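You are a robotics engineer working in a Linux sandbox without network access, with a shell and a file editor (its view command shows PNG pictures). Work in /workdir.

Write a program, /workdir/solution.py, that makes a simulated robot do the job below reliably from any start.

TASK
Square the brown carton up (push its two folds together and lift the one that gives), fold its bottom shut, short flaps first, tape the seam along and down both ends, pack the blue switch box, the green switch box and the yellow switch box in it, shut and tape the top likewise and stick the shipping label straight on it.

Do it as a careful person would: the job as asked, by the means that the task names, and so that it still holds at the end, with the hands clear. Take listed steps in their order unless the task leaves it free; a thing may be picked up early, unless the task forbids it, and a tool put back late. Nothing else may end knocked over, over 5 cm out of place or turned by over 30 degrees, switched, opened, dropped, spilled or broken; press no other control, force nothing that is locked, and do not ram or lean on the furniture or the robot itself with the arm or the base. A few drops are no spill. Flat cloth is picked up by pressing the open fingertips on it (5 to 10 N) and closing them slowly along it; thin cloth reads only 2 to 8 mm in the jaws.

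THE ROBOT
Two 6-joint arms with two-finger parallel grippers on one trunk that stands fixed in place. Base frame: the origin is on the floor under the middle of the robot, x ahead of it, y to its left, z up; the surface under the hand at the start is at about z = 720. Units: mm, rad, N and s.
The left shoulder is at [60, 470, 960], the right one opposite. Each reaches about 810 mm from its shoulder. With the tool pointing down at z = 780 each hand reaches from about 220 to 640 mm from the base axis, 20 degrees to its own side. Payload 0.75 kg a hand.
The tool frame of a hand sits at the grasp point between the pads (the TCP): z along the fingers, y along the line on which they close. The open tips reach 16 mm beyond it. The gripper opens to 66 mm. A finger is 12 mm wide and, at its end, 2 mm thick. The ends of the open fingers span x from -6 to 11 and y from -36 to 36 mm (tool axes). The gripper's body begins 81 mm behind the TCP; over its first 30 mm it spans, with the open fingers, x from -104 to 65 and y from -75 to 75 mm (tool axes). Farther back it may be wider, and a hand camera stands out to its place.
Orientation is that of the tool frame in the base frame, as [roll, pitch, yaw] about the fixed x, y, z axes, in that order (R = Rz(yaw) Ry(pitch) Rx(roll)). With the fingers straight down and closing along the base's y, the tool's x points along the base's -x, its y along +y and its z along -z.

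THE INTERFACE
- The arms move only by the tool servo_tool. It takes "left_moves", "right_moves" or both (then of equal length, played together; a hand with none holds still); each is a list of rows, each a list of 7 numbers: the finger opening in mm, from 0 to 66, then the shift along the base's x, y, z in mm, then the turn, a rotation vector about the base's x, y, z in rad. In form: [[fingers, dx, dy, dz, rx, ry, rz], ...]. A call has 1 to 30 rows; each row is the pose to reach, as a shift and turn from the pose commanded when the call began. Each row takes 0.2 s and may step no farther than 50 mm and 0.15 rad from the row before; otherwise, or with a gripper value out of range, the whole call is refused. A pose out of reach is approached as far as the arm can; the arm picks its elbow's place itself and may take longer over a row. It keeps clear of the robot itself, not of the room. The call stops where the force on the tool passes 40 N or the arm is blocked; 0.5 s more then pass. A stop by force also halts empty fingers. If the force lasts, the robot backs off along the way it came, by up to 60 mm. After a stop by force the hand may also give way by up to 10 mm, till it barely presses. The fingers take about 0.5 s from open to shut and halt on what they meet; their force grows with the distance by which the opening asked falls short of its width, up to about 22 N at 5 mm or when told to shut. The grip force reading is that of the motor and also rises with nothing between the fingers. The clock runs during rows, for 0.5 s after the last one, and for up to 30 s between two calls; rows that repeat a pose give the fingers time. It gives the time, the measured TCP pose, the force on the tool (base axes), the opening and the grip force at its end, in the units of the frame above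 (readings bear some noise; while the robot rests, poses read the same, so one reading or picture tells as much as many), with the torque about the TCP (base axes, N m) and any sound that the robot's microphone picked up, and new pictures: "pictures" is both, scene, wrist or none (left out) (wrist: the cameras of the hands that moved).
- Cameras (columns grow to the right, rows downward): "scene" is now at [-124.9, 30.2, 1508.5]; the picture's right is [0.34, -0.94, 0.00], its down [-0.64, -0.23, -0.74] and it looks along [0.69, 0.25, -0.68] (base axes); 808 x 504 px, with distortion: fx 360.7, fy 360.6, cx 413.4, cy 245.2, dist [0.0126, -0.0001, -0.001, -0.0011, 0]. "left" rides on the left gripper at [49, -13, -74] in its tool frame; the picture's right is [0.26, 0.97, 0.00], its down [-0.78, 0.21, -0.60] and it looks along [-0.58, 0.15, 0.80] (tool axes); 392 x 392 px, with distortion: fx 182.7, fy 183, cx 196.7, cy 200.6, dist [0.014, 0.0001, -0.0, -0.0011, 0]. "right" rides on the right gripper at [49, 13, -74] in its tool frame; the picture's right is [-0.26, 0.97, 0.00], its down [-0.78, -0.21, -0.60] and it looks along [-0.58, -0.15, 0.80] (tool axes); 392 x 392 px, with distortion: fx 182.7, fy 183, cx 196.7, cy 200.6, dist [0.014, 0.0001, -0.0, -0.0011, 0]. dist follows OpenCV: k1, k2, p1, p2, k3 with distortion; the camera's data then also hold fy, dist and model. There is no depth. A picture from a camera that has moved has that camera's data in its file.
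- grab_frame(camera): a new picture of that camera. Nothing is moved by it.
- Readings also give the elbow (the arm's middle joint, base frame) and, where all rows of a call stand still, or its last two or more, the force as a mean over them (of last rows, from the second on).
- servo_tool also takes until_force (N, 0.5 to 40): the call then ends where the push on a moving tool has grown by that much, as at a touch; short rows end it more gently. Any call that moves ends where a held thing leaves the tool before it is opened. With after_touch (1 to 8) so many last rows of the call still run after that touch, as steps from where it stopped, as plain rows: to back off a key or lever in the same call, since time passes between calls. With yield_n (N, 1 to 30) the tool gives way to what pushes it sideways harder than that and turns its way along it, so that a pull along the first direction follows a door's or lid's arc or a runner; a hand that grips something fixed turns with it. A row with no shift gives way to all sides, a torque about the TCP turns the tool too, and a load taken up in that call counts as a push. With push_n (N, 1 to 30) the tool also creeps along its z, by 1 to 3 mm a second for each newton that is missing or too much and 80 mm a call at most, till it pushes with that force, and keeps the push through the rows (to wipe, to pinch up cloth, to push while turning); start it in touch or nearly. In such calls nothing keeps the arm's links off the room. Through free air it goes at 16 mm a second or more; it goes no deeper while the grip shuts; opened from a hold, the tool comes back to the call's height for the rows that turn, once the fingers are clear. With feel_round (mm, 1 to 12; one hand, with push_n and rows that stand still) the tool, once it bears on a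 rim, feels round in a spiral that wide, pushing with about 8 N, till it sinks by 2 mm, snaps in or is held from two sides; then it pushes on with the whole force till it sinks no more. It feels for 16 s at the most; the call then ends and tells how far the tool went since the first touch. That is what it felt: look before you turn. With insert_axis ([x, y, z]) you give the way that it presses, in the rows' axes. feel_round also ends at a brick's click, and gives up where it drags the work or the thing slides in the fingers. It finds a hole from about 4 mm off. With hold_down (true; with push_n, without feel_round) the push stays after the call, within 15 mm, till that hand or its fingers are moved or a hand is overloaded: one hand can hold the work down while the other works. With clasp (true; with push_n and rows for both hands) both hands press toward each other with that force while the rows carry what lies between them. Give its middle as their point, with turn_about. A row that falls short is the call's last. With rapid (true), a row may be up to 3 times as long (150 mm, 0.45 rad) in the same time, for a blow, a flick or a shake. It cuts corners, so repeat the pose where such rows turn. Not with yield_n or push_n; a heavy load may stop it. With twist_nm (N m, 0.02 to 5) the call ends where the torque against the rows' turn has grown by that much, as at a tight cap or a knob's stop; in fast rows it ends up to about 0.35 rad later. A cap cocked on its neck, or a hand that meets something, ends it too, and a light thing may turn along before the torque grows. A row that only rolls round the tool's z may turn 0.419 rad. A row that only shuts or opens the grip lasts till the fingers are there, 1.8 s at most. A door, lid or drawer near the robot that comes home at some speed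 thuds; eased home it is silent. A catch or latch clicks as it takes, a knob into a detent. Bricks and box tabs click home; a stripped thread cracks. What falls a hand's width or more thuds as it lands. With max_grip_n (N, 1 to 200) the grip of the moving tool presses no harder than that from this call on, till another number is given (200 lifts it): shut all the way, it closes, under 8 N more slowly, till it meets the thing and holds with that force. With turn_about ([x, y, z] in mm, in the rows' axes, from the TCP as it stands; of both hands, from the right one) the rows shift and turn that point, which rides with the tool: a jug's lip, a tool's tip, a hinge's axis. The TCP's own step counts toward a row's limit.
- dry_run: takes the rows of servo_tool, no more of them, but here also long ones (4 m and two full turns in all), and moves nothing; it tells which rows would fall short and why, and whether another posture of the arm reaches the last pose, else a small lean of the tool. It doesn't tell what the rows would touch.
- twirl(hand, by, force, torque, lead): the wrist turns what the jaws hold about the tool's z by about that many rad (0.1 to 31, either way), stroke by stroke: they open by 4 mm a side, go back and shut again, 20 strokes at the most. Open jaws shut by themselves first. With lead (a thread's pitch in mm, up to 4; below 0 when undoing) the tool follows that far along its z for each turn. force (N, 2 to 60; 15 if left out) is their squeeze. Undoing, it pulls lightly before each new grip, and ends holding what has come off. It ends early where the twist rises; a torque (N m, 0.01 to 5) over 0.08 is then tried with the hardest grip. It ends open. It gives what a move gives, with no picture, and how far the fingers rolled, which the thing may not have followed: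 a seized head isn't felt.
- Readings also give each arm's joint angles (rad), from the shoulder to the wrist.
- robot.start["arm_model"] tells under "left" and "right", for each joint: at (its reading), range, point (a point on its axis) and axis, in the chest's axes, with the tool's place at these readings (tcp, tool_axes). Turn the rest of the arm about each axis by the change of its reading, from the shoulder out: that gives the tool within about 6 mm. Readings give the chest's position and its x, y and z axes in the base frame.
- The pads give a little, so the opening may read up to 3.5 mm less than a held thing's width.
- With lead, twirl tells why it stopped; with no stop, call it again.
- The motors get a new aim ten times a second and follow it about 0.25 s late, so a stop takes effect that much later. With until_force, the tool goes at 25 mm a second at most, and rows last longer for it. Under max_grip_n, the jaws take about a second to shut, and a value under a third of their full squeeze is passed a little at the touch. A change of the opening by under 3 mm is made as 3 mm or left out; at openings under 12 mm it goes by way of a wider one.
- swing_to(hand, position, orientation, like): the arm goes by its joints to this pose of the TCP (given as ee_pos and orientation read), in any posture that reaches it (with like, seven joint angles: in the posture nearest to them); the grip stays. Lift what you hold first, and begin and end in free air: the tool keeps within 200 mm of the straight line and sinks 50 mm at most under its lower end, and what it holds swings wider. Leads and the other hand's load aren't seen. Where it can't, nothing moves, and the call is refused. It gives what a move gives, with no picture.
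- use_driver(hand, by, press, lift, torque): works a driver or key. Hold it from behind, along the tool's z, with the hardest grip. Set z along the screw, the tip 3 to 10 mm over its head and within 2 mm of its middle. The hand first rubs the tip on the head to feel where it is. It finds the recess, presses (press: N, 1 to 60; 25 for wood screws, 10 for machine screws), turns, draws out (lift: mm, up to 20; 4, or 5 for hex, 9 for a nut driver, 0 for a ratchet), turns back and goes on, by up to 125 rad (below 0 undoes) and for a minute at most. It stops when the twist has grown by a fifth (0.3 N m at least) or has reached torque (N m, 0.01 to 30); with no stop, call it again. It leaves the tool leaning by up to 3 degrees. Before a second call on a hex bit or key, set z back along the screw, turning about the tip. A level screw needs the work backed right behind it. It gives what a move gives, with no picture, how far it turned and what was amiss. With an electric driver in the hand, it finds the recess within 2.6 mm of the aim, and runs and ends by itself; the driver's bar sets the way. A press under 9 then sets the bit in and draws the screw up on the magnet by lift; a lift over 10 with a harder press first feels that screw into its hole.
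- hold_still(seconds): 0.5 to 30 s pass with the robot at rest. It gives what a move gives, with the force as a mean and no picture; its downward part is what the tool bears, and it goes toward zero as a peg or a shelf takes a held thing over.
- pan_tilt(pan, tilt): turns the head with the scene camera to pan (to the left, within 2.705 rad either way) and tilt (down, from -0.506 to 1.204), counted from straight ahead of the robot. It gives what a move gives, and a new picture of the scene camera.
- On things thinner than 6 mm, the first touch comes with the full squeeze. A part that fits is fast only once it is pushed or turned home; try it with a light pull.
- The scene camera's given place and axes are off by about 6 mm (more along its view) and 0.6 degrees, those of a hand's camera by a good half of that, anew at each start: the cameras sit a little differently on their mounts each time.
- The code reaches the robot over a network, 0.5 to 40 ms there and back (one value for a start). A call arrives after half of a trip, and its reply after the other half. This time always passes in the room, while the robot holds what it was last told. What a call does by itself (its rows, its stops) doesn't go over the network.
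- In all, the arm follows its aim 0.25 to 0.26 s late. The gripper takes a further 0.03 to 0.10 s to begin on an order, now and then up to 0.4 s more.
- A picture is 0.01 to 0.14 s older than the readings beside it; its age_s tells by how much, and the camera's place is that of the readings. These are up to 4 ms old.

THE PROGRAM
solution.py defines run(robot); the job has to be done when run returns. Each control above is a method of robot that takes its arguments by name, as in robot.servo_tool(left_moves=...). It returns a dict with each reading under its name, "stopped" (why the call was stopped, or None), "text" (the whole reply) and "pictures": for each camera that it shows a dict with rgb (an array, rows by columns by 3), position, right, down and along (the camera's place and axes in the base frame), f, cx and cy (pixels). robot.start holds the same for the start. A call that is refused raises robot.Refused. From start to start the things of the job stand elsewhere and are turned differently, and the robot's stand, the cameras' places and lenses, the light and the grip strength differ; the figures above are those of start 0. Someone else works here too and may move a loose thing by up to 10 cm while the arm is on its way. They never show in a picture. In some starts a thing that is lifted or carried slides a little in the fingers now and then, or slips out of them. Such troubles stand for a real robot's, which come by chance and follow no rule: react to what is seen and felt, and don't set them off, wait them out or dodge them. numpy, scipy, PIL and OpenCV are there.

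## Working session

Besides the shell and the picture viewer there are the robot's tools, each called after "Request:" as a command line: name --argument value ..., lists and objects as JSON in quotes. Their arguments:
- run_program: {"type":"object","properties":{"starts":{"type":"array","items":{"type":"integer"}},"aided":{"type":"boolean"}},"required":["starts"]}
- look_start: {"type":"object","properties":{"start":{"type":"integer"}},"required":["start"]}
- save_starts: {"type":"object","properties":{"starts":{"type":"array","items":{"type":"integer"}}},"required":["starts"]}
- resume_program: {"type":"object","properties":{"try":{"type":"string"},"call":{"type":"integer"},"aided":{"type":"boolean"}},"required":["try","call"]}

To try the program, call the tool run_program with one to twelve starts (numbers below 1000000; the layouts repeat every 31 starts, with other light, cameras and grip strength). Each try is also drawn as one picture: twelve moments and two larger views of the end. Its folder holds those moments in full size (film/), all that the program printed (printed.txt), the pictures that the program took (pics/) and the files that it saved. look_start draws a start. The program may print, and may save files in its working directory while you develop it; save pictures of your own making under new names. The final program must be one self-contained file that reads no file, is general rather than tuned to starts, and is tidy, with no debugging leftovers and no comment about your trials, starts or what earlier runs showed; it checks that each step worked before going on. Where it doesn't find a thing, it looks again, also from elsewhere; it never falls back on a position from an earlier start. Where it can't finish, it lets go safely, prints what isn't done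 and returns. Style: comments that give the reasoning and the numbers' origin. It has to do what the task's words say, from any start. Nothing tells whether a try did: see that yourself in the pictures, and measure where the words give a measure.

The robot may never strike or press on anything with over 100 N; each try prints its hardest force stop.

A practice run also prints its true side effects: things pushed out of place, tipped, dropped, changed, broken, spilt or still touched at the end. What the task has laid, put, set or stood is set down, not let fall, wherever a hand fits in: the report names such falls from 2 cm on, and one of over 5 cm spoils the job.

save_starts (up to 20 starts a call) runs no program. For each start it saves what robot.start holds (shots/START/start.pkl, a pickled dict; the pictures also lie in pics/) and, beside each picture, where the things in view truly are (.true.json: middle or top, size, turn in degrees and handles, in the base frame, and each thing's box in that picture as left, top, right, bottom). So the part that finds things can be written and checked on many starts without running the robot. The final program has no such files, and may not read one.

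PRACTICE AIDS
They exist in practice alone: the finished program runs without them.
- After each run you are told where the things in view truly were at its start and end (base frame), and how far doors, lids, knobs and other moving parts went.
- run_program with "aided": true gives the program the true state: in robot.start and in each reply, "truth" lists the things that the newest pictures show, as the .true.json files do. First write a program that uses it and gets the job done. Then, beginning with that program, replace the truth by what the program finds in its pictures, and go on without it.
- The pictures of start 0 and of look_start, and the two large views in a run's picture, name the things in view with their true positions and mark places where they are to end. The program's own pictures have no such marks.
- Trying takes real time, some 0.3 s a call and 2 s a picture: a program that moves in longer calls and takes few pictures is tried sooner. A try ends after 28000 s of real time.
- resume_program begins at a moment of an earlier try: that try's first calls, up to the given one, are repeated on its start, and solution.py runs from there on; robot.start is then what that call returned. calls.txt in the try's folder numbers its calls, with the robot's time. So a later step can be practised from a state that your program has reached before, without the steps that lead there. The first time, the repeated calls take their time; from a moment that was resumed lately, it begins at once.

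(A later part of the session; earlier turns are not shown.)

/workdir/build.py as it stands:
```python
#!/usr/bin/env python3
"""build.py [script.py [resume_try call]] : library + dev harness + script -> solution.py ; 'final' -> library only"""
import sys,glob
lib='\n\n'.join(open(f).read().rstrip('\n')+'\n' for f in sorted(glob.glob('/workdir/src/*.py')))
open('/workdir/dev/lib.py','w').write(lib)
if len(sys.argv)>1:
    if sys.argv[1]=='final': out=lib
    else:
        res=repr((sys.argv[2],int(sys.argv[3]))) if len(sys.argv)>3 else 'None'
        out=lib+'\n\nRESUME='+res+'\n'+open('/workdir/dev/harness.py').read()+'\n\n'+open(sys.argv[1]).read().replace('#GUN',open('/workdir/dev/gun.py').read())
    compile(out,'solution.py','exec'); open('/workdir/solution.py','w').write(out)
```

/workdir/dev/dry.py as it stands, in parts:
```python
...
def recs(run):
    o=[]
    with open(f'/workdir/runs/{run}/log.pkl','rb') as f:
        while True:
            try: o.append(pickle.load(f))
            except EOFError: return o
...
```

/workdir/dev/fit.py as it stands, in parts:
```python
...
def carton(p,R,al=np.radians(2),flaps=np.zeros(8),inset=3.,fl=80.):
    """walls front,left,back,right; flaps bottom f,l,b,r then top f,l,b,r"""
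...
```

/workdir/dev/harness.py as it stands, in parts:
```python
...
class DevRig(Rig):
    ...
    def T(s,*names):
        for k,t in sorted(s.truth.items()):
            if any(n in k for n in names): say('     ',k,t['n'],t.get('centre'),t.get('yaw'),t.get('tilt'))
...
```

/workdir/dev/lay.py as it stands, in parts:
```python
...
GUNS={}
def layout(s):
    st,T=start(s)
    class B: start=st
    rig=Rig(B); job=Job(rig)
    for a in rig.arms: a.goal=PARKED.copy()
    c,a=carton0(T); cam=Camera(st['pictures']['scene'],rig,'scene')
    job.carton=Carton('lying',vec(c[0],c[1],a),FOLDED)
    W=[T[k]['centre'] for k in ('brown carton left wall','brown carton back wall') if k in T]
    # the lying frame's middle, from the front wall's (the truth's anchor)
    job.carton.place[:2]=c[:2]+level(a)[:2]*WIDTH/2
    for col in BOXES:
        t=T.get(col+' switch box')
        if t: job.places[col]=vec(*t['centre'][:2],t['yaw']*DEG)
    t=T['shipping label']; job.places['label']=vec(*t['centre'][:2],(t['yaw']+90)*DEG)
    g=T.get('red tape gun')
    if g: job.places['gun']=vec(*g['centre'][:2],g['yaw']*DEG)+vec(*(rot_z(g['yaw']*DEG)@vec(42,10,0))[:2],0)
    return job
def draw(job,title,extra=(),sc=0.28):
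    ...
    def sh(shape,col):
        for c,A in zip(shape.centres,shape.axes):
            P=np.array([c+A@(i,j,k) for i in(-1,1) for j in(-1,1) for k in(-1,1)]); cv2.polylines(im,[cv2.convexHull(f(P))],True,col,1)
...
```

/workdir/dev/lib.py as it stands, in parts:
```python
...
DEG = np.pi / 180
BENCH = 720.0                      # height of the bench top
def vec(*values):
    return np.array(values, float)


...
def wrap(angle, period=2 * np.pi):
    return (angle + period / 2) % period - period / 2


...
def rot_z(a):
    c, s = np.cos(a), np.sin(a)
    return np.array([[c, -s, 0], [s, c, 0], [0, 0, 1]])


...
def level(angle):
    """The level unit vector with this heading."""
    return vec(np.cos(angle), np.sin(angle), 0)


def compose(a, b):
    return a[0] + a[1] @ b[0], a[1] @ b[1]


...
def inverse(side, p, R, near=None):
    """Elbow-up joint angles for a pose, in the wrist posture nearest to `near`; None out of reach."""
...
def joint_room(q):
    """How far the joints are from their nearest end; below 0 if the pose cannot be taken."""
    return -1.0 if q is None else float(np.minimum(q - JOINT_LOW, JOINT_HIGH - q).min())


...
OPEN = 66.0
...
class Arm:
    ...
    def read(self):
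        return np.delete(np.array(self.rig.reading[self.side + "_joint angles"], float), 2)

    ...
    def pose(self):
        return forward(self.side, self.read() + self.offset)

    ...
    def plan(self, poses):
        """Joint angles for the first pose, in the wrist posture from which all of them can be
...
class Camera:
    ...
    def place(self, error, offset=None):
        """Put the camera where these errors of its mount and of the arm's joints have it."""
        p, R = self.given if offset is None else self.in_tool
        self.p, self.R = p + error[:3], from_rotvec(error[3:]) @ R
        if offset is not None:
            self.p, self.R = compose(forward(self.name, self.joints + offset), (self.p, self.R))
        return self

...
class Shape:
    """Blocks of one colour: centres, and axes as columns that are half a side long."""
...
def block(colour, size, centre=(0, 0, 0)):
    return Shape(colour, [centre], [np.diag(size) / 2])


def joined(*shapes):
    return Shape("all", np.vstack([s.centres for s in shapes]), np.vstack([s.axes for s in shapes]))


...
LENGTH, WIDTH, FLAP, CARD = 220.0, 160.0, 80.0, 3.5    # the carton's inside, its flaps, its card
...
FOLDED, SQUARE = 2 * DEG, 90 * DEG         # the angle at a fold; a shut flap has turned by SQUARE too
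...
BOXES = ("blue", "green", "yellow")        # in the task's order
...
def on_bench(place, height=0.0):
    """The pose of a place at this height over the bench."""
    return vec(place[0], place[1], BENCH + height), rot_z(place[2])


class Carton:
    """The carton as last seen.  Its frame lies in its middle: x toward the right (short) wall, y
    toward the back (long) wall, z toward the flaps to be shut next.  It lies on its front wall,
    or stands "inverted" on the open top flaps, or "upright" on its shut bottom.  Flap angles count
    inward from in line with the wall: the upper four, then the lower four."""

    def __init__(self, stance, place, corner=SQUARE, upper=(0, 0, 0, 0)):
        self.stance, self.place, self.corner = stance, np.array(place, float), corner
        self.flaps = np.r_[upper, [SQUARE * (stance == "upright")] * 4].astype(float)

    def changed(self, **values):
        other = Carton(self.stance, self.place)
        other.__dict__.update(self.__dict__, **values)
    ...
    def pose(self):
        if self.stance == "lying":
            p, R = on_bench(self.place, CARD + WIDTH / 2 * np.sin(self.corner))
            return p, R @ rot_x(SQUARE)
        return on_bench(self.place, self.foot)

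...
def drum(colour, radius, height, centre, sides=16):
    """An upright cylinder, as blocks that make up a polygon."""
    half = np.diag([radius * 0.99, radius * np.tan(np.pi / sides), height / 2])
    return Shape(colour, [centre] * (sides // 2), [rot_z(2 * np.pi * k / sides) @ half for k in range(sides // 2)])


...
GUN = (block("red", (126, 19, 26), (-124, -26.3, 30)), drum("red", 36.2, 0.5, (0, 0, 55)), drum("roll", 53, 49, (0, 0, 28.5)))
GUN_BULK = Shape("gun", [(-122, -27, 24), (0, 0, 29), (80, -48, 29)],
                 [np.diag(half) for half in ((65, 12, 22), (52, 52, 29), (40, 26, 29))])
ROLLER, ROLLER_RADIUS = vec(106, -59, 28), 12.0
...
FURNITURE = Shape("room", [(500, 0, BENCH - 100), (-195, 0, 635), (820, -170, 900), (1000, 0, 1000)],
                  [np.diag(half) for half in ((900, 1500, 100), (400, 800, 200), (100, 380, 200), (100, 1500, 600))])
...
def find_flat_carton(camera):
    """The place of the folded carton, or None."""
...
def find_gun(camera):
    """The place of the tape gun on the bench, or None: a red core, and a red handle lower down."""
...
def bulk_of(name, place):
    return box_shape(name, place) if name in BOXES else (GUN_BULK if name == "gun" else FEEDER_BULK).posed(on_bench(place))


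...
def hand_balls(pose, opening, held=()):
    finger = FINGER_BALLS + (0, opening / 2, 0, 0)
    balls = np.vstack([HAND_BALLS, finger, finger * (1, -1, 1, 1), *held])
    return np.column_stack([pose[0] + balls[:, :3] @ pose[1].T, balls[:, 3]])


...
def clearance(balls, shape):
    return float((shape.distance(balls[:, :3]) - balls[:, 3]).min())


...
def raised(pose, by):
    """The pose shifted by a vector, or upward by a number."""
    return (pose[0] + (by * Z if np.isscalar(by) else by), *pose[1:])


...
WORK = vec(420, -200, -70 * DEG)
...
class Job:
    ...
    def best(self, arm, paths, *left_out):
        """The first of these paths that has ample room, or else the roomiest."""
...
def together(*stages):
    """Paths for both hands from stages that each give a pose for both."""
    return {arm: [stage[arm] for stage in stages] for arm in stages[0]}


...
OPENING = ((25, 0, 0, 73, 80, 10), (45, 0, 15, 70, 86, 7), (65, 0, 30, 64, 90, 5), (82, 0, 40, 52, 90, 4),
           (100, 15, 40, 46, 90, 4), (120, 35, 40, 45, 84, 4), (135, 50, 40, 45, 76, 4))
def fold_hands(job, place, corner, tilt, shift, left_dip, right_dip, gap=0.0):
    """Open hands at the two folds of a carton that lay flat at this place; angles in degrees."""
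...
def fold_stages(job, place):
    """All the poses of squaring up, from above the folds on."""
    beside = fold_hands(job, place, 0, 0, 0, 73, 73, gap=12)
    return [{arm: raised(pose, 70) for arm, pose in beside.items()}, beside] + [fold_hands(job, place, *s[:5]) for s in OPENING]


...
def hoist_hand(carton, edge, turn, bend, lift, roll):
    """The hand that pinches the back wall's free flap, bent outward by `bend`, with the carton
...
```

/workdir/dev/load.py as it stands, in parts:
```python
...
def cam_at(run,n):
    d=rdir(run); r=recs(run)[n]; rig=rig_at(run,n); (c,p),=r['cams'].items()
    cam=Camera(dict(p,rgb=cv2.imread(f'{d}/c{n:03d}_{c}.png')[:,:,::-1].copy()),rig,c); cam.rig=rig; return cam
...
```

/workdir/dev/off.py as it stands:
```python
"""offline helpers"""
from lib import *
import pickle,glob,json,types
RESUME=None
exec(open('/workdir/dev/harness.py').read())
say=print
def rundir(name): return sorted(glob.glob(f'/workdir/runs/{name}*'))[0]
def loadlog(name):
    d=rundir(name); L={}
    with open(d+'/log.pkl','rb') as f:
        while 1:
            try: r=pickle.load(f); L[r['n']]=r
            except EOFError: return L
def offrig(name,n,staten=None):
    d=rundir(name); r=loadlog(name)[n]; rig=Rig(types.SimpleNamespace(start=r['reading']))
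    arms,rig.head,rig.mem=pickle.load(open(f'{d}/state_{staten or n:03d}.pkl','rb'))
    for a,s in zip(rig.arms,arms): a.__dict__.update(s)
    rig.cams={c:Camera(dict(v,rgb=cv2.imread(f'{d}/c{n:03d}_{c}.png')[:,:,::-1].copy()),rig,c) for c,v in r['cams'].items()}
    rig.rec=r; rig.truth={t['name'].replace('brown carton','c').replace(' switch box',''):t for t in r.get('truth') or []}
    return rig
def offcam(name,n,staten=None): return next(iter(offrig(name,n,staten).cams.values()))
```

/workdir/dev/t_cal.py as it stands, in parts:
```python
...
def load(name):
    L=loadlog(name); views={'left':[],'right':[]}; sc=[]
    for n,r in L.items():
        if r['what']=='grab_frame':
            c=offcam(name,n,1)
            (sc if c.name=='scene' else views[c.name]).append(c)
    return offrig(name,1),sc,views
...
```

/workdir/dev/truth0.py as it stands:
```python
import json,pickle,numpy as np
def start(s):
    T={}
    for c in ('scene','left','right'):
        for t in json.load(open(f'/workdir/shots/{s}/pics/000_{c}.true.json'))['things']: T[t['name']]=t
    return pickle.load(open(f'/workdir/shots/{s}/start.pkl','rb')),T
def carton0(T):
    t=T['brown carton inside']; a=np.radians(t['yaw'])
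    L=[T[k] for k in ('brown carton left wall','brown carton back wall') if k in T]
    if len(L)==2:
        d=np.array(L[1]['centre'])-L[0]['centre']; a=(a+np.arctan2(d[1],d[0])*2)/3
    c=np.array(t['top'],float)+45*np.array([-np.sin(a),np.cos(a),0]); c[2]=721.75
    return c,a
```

View /workdir/v/b.png

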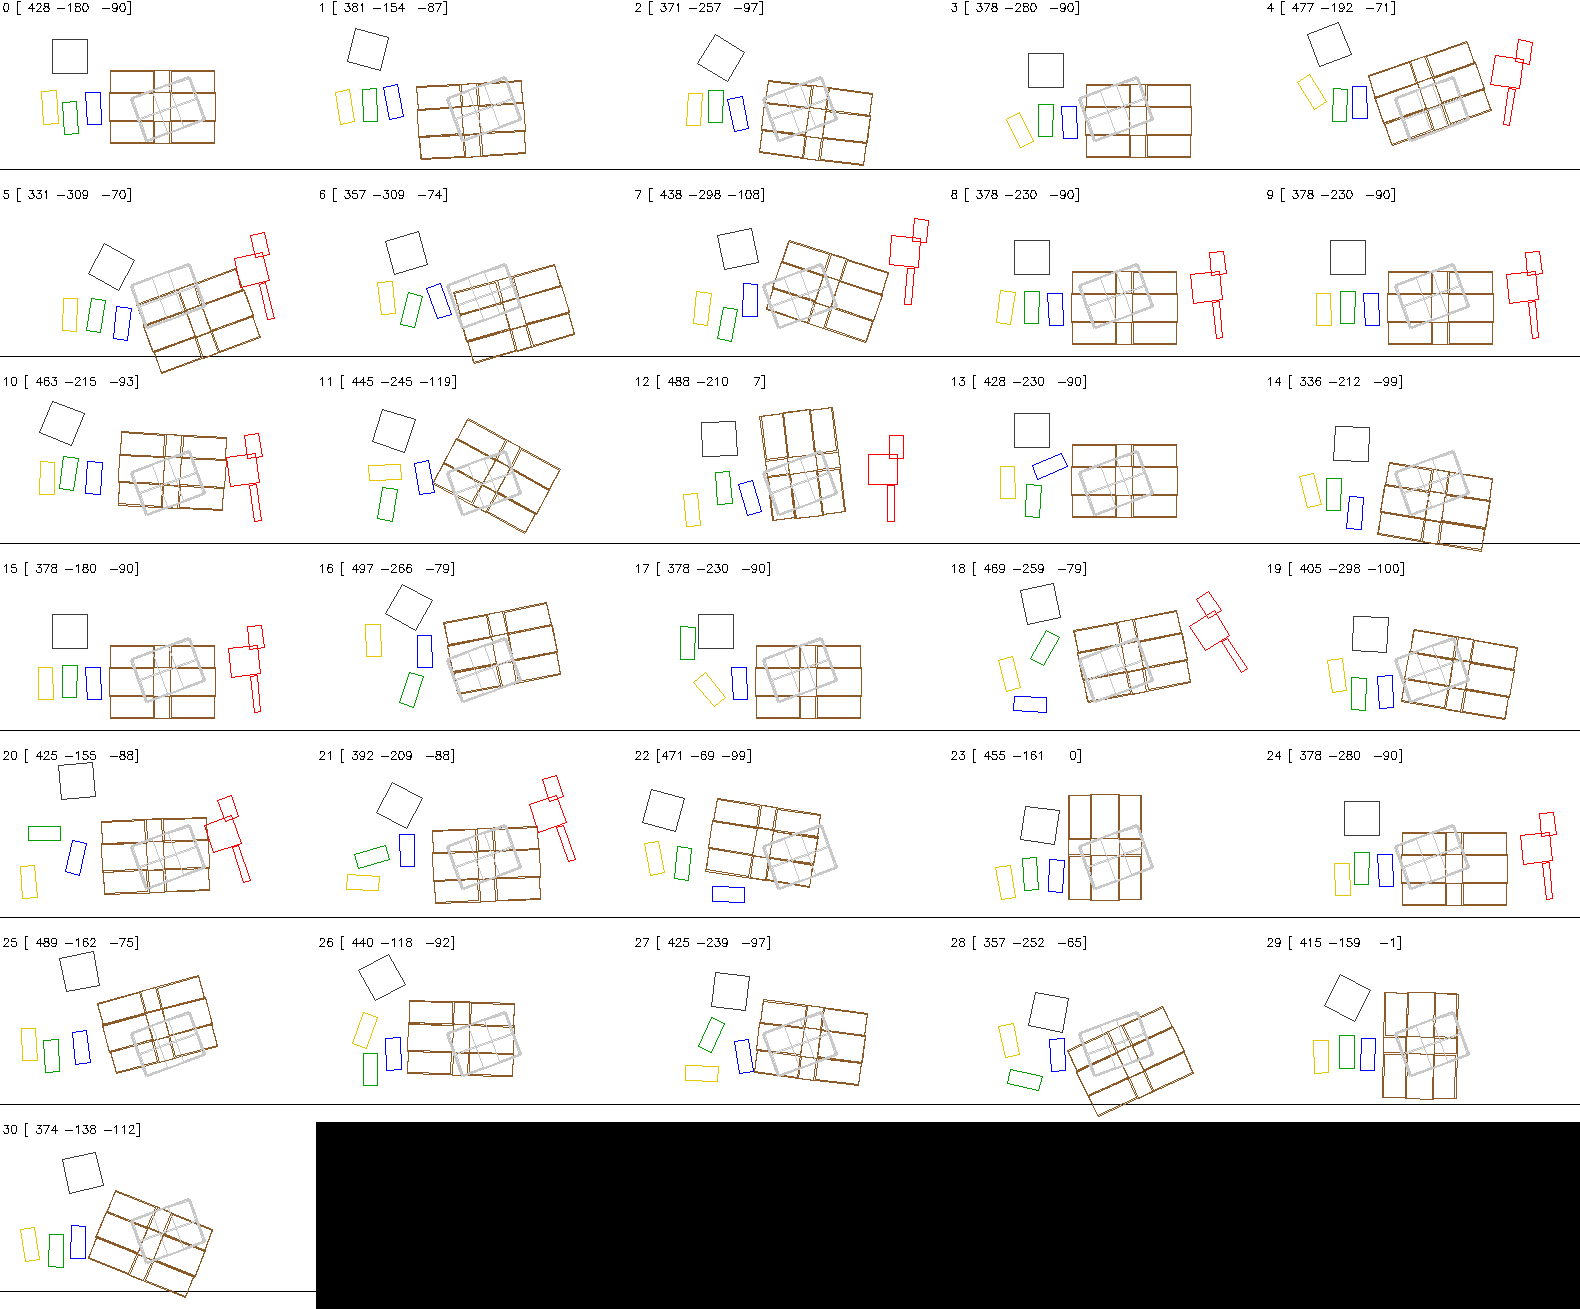

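```bash
cd /workdir && ls runs | tr '\n' ' '; ls runs/049_start7 runs/047* | head -40; cat dev/t_find.py | head -40
```

```text
002_start1 004_start15 005_start15 006_start1 006_start15 006_start26 007_start15 008_start15 008_start3 009_start1 009_start10 009_start26 010_start1 011_start1 012_start1 013_start1 014_start1 015_start1 016_start1 017_start1 018_start1 019_start1 020_start1 021_start1 022_start1 023_start1 024_start1 025_start1 026_start1 027_start1 028_start1 029_start1 030_start1 031_start1 032_start1 033_start1 034_start1 035_start1 036_start1 037_start1 038_start1 039_start1 040_start1 041_start1 042_start1 043_start1 044_start1 045_start1 046_start1 047_start1 048_start1 049_start11 049_start12 049_start16 049_start19 049_start2 049_start22 049_start23 049_start27 049_start28 049_start29 049_start30 049_start7 050_start1 051_start1 052_start1 053_start1 054_start1 055_start1 056_start1 057_start1 058_start1 059_start1 060_start1 061_start1 062_start1 063_start1 064_start1 065_start1 066_start1 067_start1 068_start1 069_start1 070_start1 071_start1 072_start1 073_start1 074_start1 075_start1 076_start1 runs/047_start1:
c327_left.png
c331_left.png
c335_left.png
calls.txt
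film
film.png
log.pkl
log.txt
pics
printed.txt
solution.py
state_324.pkl
state_325.pkl
state_326.pkl
state_327.pkl
state_328.pkl
state_329.pkl
state_330.pkl
state_331.pkl
state_332.pkl
state_333.pkl
state_334.pkl
state_335.pkl
state_336.pkl

runs/049_start7:
c004_scene.png
c005_scene.png
c006_scene.png
calls.txt
film
film.png
log.pkl
log.txt
pics
printed.txt
solution.py
state_000.pkl
state_001.pkl
from off import *; from truth0 import *
import time
for s in range(31):
    d,T=start(s); rig=Rig(types.SimpleNamespace(start=d)); cam=Camera(d['pictures']['scene'],rig,'scene'); c0,a=carton0(T); t=time.time()
    p=find_flat_carton(cam); o=[None if p is None else vec(*(p[:2]-c0[:2]),wrap(p[2]-a)/DEG)]
    for n in BOXES:
        p=find_box(cam,n); b=T[n+' switch box']; o.append(None if p is None else vec(*(p[:2]-b['centre'][:2]),wrap(p[2]-b['yaw']*DEG,np.pi)/DEG))
    print(s,*o,round(time.time()-t,1))
```

```bash
cd /workdir && cat > dev/a.py <<'E'
from lay import *
import re
G={}
for run in sorted(os.listdir('runs')):
    if run[:3] in('009','049','008'):
        s=int(run.split('start')[1])
        try:
            R=recs(run); n=max(k for k,r in R.items() if 'scene' in r['cams'] and r['what']=='grab_frame')
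            try: cam=cam_at(run,n)
            except Exception as e: print(run,'old',e); continue
        except Exception as e: print(run,e); continue
        g=find_gun(cam); st,T=start(s); t=T.get('red tape gun'); f=find_flat_carton(cam)
        print(run,None if g is None else g/(1,1,DEG), (rot_z(-g[2])@(vec(*t['centre'])-vec(*g[:2],0)),t['yaw']) if t and g is not None else '',(f-layout(s).carton.place)/(1,1,DEG))
        if g is not None: G[s]=g
pickle.dump(G,open('dev/guns.pkl','wb'))
E
python3 dev/a.py
```

```text
008_start15 list indices must be integers or slices, not str
008_start3 list indices must be integers or slices, not str
009_start1 [ 492.7 -430.8  355.8]  [ 3.5 -0.   0.1]
009_start10 [ 458.1 -476.3    8. ] (array([-31.8,  -3.3, 749. ]), 8.0) [-3.6 -5.2 -0.3]
009_start26 [ 494.4 -427.4  353. ]  [7.6 1.7 0.2]
049_start11 [ 624.5 -487.8   14.7]  [ 1.4 -9.1  0. ]
049_start12 [ 464.8 -487.   359.9] (array([-37.8, -20.1, 749. ]), 0.0) [ 3.2  9.  -0.2]
049_start16 [ 573.6 -525.2   28.6]  [5.  7.7 0.3]
049_start19 [ 555.9 -598.1    2. ]  [-4.2  3.9 -0.2]
049_start2 [ 559.  -555.4    4.1]  [ 3.2 -8.9 -0.2]
049_start22 [ 481.5 -421.4   18.7]  [ 0.8 -7.6 -0.6]
049_start23 [ 532.  -444.7  358.4]  [16.2  0.   0.1]
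049_start27 [ 554.4 -558.4  354.2]  [-19.4   3.1  -0.3]
049_start28 [ 437.3 -525.    13.8]  [-14.   -2.3   0.9]
049_start29 [ 492.3 -570.3  342.3]  [-3.   9.2  0.8]
049_start30 [ 516.2 -467.6  349.9]  [24.3  6.2  0.3]
049_start7 [ 579.  -582.   355.1] (array([-42.9,  -3.7, 749. ]), -5.0) [ 1.9 -6.  -0. ]
```

```bash
cd /workdir && python3 - <<'E'
import re
s=open('src/d_things.py').read()
s=s.replace('''GUN_BULK = Shape("gun", [(-122, -27, 24), (0, 0, 29), (80, -48, 29)],
                 [np.diag(half) for half in ((65, 12, 22), (52, 52, 29), (40, 26, 29))])''','''GUN_BULK = joined(block("gun", (130, 24, 44), (-122, -27, 24)), drum("gun", 53, 58, (0, 0, 29), 8), block("gun", (90, 52, 58), (75, -48, 29)))''')
s=s.replace('''or stands "inverted" on the open top flaps, or "upright" on its shut bottom.  Flap angles count
    inward from in line with the wall: the upper four, then the lower four."""''','''("lying") or "standing" on its lower flaps, be they open or shut.  Flap angles count inward from
    in line with the wall: the upper four, then the lower four."""''').replace("It lies on its front wall,\n","It is on its front wall\n")
open('src/d_things.py','w').write(s)
s=open('dev/lay.py').read()
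s=s.replace("GUNS={}","GUNS=pickle.load(open('/workdir/dev/guns.pkl','rb'))")
s=s.replace("vec(42,10,0))[:2],0)\n","vec(37,9,0))[:2],0)\n    elif s in GUNS: job.places['gun']=GUNS[s]\n    else: job.places['gun']=job.carton.place*(1,1,0)+({0:(75,-285,0),3:(75,-285,0),6:(110,-300,0),13:(75,-285,0),14:(110,-290,0),17:(75,-285,0),25:(30,-300,0)}[s])\n")
open('dev/lay.py','w').write(s)
E
grep -n "stance\|upright" src/*.py | cut -c1-170; python3 build.py
cat > dev/a.py <<'E'
from lay import *
import lib,time
def placed(balls,place):
    p,R=on_bench(place); return np.column_stack([p+balls[:,:3]@R.T,balls[:,3]])
def hb(job,ld,rd,gap):
    z=vec(0,0,0); b=fold_hands(job,z,0,0,0,ld,rd,gap)
    st=[b,fold_hands(job,z,0,0,0,ld,73)]+[fold_hands(job,z,*s[:5]) for s in ((25,0,0,ld,80),(45,0,15,(ld+67)/2,86),*OPENING[2:])]
    return [np.vstack([hand_balls(s[a][:2],OPEN) for s in st])-(0,0,BENCH,0) for a in job.rig.arms],st
OUT=np.array([(u,v,10,0) for u in np.linspace(-190,190,17) for v in np.linspace(-131,131,13)])
j=layout(1)
G=[vec(x,y,a*DEG) for x in range(375,470,15) for y in range(-270,-90,12) for a in range(-105,-64,5)]
for ld,rd,gap in((73,73,12),(73,78,9),(83,78,9)):
    (L,R),st=hb(j,ld,rd,gap); ok=[]
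    for g in G:
        p,Rg=on_bench(g); T=(p-BENCH*Z,Rg)
        room=min(min(joint_room(q:=inverse(a.side,*compose(T,s[a][:2]))),-1 if q is None else q[2]-0.6) for s in (st[0],st[1],st[4],st[-1]) for a in j.rig.arms)
        if room>0.05 and min(clearance(placed(b,g),FURNITURE.__class__('x',FURNITURE.centres[1:],FURNITURE.axes[1:])) for b in(L,R))>8: ok.append(g)
    ok=np.array(ok); print(ld,rd,gap,len(ok),'of',len(G),{int(x):int(ok[(ok[:,0]==x)&(abs(ok[:,2]+90*DEG)<.01),1].min(initial=0)) for x in np.unique(ok[:,0])})
    res=[]
    for s in range(31):
        job=layout(s); sh={k:bulk_of(k,v) for k,v in job.places.items()}; best=(9,None)
        for g in ok:
            b=placed(np.vstack([L,R,OUT+(0,0,0,8)]),g); b=b[b[:,2]-b[:,3]<BENCH+90]
            if min(clearance(b,sh['gun']),clearance(b,sh['label']))<6: continue
            n=sum(clearance(b,sh[c])<6 for c in BOXES)
            if n<best[0]: best=(n,g)
            if n==0: break
        res.append(best[0])
    print(' '.join(f'{s}:{n}' for s,n in enumerate(res)),sum(res))
E
time python3 dev/a.py
```

```text
src/c_vision.py:110:    def distance(self, points):
src/d_things.py:24:    def __init__(self, stance, place, corner=SQUARE, upper=(0, 0, 0, 0)):
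src/d_things.py:25:        self.stance, self.place, self.corner = stance, np.array(place, float), corner
src/d_things.py:26:        self.flaps = np.r_[upper, [SQUARE * (stance == "upright")] * 4].astype(float)
src/d_things.py:29:        other = Carton(self.stance, self.place)
src/d_things.py:40:        if self.stance == "lying":
src/d_things.py:82:    """An upright cylinder, as blocks that make up a polygon."""
src/f_travel.py:25:    return float((shape.distance(balls[:, :3]) - balls[:, 3]).min())
src/g_survey.py:6:# Azimuth from the shoulder's, dip, roll and distance: a set in which no two errors look alike.
src/g_survey.py:15:def viewing(spot, R, distance):
src/g_survey.py:17:    return spot - R @ (CAMERA_AT + distance * CAMERA_ALONG), R
src/g_survey.py:32:    for azimuth, dip, roll, distance in VIEWS:
src/g_survey.py:34:        rig.swing({arm: inverse(arm.side, *viewing(spot, R, distance))}, rest=1)
src/i_square.py:108:    job.carton = carton.changed(stance="standing", place=goal)
src/j_shut.py:10:    """The right hand, upright and open astride a flap, whose outer finger draws that flap in."""
src/l_turn.py:18:    goal = Carton("lying", LYING).changed(flaps=Carton("upright", WORK).flaps)
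73 73 12 602 of 945 {375: -246, 390: -234, 405: -222, 420: -210, 435: -198, 450: -186, 465: -174}
0:1 1:1 2:1 3:1 4:1 5:9 6:1 7:1 8:1 9:1 10:1 11:0 12:2 13:0 14:1 15:1 16:0 17:1 18:0 19:1 20:1 21:0 22:0 23:9 24:1 25:0 26:1 27:1 28:9 29:0 30:0 47
73 78 9 617 of 945 {375: -246, 390: -234, 405: -222, 420: -210, 435: -198, 450: -186, 465: -174}
0:1 1:0 2:0 3:1 4:0 5:9 6:1 7:1 8:1 9:1 10:1 11:0 12:2 13:0 14:0 15:1 16:0 17:1 18:0 19:1 20:1 21:0 22:0 23:2 24:1 25:0 26:1 27:1 28:1 29:0 30:0 28
83 78 9 625 of 945 {375: -246, 390: -234, 405: -222, 420: -210, 435: -198, 450: -186, 465: -174}
0:1 1:0 2:0 3:1 4:0 5:9 6:1 7:1 8:1 9:1 10:1 11:0 12:1 13:0 14:0 15:1 16:0 17:1 18:0 19:1 20:1 21:0 22:0 23:1 24:1 25:0 26:0 27:1 28:1 29:0 30:0 25
real	0m41.317s
user	0m40.319s
sys	0m0.352s
```

```bash
cd /workdir && cat > dev/a.py <<'E'
from lay import *
for s in (5,23,28,19): print(s,{k:np.round(v/(1,1,DEG)).astype(int).tolist() for k,v in layout(s).places.items()})
job=layout(1); arm=job.right
def hoisting(carton):
    goal = vec(*WORK[:2], carton.place[2] + wrap(WORK[2] - carton.place[2], np.pi))
    here = carton.place + carton.foot * level(carton.place[2] + SQUARE)
    there = goal - (WIDTH / 2 * np.sin(carton.corner) + CARD) * level(goal[2] + SQUARE)
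    stages = ((here, 0, 35, 0), (here, 16, 19, 0), (here, 32, 3, 25), (there, 52, 30, 15),(there, 70, 15, 3), (there, 90, 0, 0))
    outward, paths = carton.pose[1][:, 2], []
    for roll in (-90, 90):
        hoist = [hoist_hand(carton, *stage, roll) for stage in stages]
        paths.append([(*raised(hoist[0], out * outward - down * Z)[:2], opening) for out, down, opening in ((100, 22, OPEN), (0, 22, OPEN), (0, 10, 25))] + hoist)
    return max(paths, key=lambda poses: arm.plan(poses)[1])
for a in (-100,-90,-80,-70):
  for x in (350,375,400,440):
    o=[]
    for y in (-270,-230,-190,-150,-110):
        g=vec(x,y,a*DEG); c=Carton('lying',g+vec(*level(g[2])[:2]*-19,0),80*DEG); p=hoisting(c)
        st=together(*fold_stages(job,g))
        o.append('%5.2f/%3.0f|%5.2f %5.2f'%(arm.plan(p)[1],min(clearance(hand_balls(q[:2],q[2]),FURNITURE) for q in p),job.left.plan(st[job.left])[1],job.right.plan(st[job.right])[1]))
    print(a,x,'  '.join(o))
E
time python3 dev/a.py
```

```text
5 {'blue': [323, -37, -6], 'green': [352, 58, -9], 'yellow': [353, 150, -1], 'label': [502, 14, -29], 'gun': [510, -501, 13]}
23 {'blue': [352, 13, -3], 'green': [360, 105, 4], 'yellow': [329, 194, 9], 'label': [508, 75, -8], 'gun': [532, -445, 358]}
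28 {'blue': [381, 8, 3], 'green': [293, 126, 77], 'yellow': [433, 181, 12], 'label': [508, 45, -11], 'gun': [437, -525, 14]}
19 {'blue': [342, -35, 3], 'green': [335, 62, -1], 'yellow': [402, 139, 8], 'label': [522, 21, -2], 'gun': [556, -598, 2]}
-100 350  0.58/ 22|-1.00  0.62   0.58/ 22| 0.17  0.60   0.58/ 22| 0.28  0.60   0.58/ 22| 0.36  0.62   0.58/ 22| 0.42  0.63
-100 375  0.58/ 22|-1.00  0.71   0.58/ 22| 0.10  0.69   0.58/ 22| 0.23  0.69   0.58/ 22| 0.31  0.70   0.58/ 22| 0.38  0.69
-100 400  0.58/ 22|-1.00  0.78   0.58/ 22|-1.00  0.77   0.58/ 22| 0.16  0.75   0.58/ 22| 0.26  0.73   0.58/ 22| 0.33  0.72
-100 440  0.58/ 23|-1.00  0.72   0.58/ 23|-1.00  0.73   0.58/ 23|-1.00  0.73   0.58/ 23| 0.16  0.72   0.58/ 23| 0.24  0.71
-90 350  0.54/ 22| 0.15  0.73   0.58/ 22| 0.27  0.77   0.58/ 22| 0.37  0.77   0.58/ 22| 0.44  0.76   0.58/ 22| 0.50  0.75
-90 375  0.54/ 22|-1.00  0.75   0.58/ 22| 0.23  0.76   0.58/ 22| 0.33  0.76   0.58/ 22| 0.40  0.75   0.58/ 22| 0.46  0.74
-90 400  0.54/ 22|-1.00  0.71   0.58/ 22| 0.17  0.72   0.58/ 22| 0.28  0.72   0.58/ 22| 0.37  0.71   0.58/ 22| 0.43  0.70
-90 440  0.54/ 23|-1.00  0.64   0.58/ 23|-1.00  0.65   0.58/ 23| 0.19  0.65   0.58/ 23| 0.29  0.64   0.58/ 23| 0.36  0.63
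-80 350  0.36/ 22| 0.22  0.72   0.49/ 22| 0.33  0.72   0.58/ 22| 0.42  0.72   0.58/ 22| 0.49  0.72   0.58/ 22| 0.55  0.70
-80 375  0.34/ 22| 0.17  0.67   0.48/ 22| 0.30  0.68   0.58/ 22| 0.39  0.68   0.58/ 22| 0.47  0.67   0.58/ 22| 0.52  0.66
-80 400  0.33/ 22| 0.09  0.63   0.46/ 22| 0.25  0.64   0.58/ 22| 0.35  0.64   0.58/ 22| 0.43  0.63   0.58/ 22| 0.49  0.61
-80 440  0.33/ 23|-1.00  0.55   0.46/ 23| 0.17  0.56   0.58/ 23| 0.28  0.56   0.58/ 23| 0.37  0.55   0.58/ 23| 0.44  0.53
-70 350  0.17/ 22| 0.24  0.64   0.29/ 22| 0.36  0.65   0.42/ 22|-0.05  0.64   0.55/ 22| 0.03  0.63   0.58/ 22| 0.14  0.62
-70 375  0.15/ 22| 0.21  0.59   0.27/ 22| 0.33  0.60   0.39/ 22| 0.32  0.60   0.53/ 22| 0.27  0.59   0.58/ 22| 0.35  0.57
-70 400  0.13/ 22| 0.16  0.54   0.25/ 22| 0.29  0.55   0.38/ 22| 0.39  0.54   0.52/ 22| 0.38  0.53   0.58/ 22| 0.43  0.52
-70 440  0.14/ 23|-1.00  0.45   0.26/ 23| 0.22  0.45   0.39/ 23| 0.33  0.45   0.52/ 23| 0.42  0.44   0.58/ 23| 0.48  0.42
real	0m7.490s
user	0m7.479s
sys	0m0.136s
```

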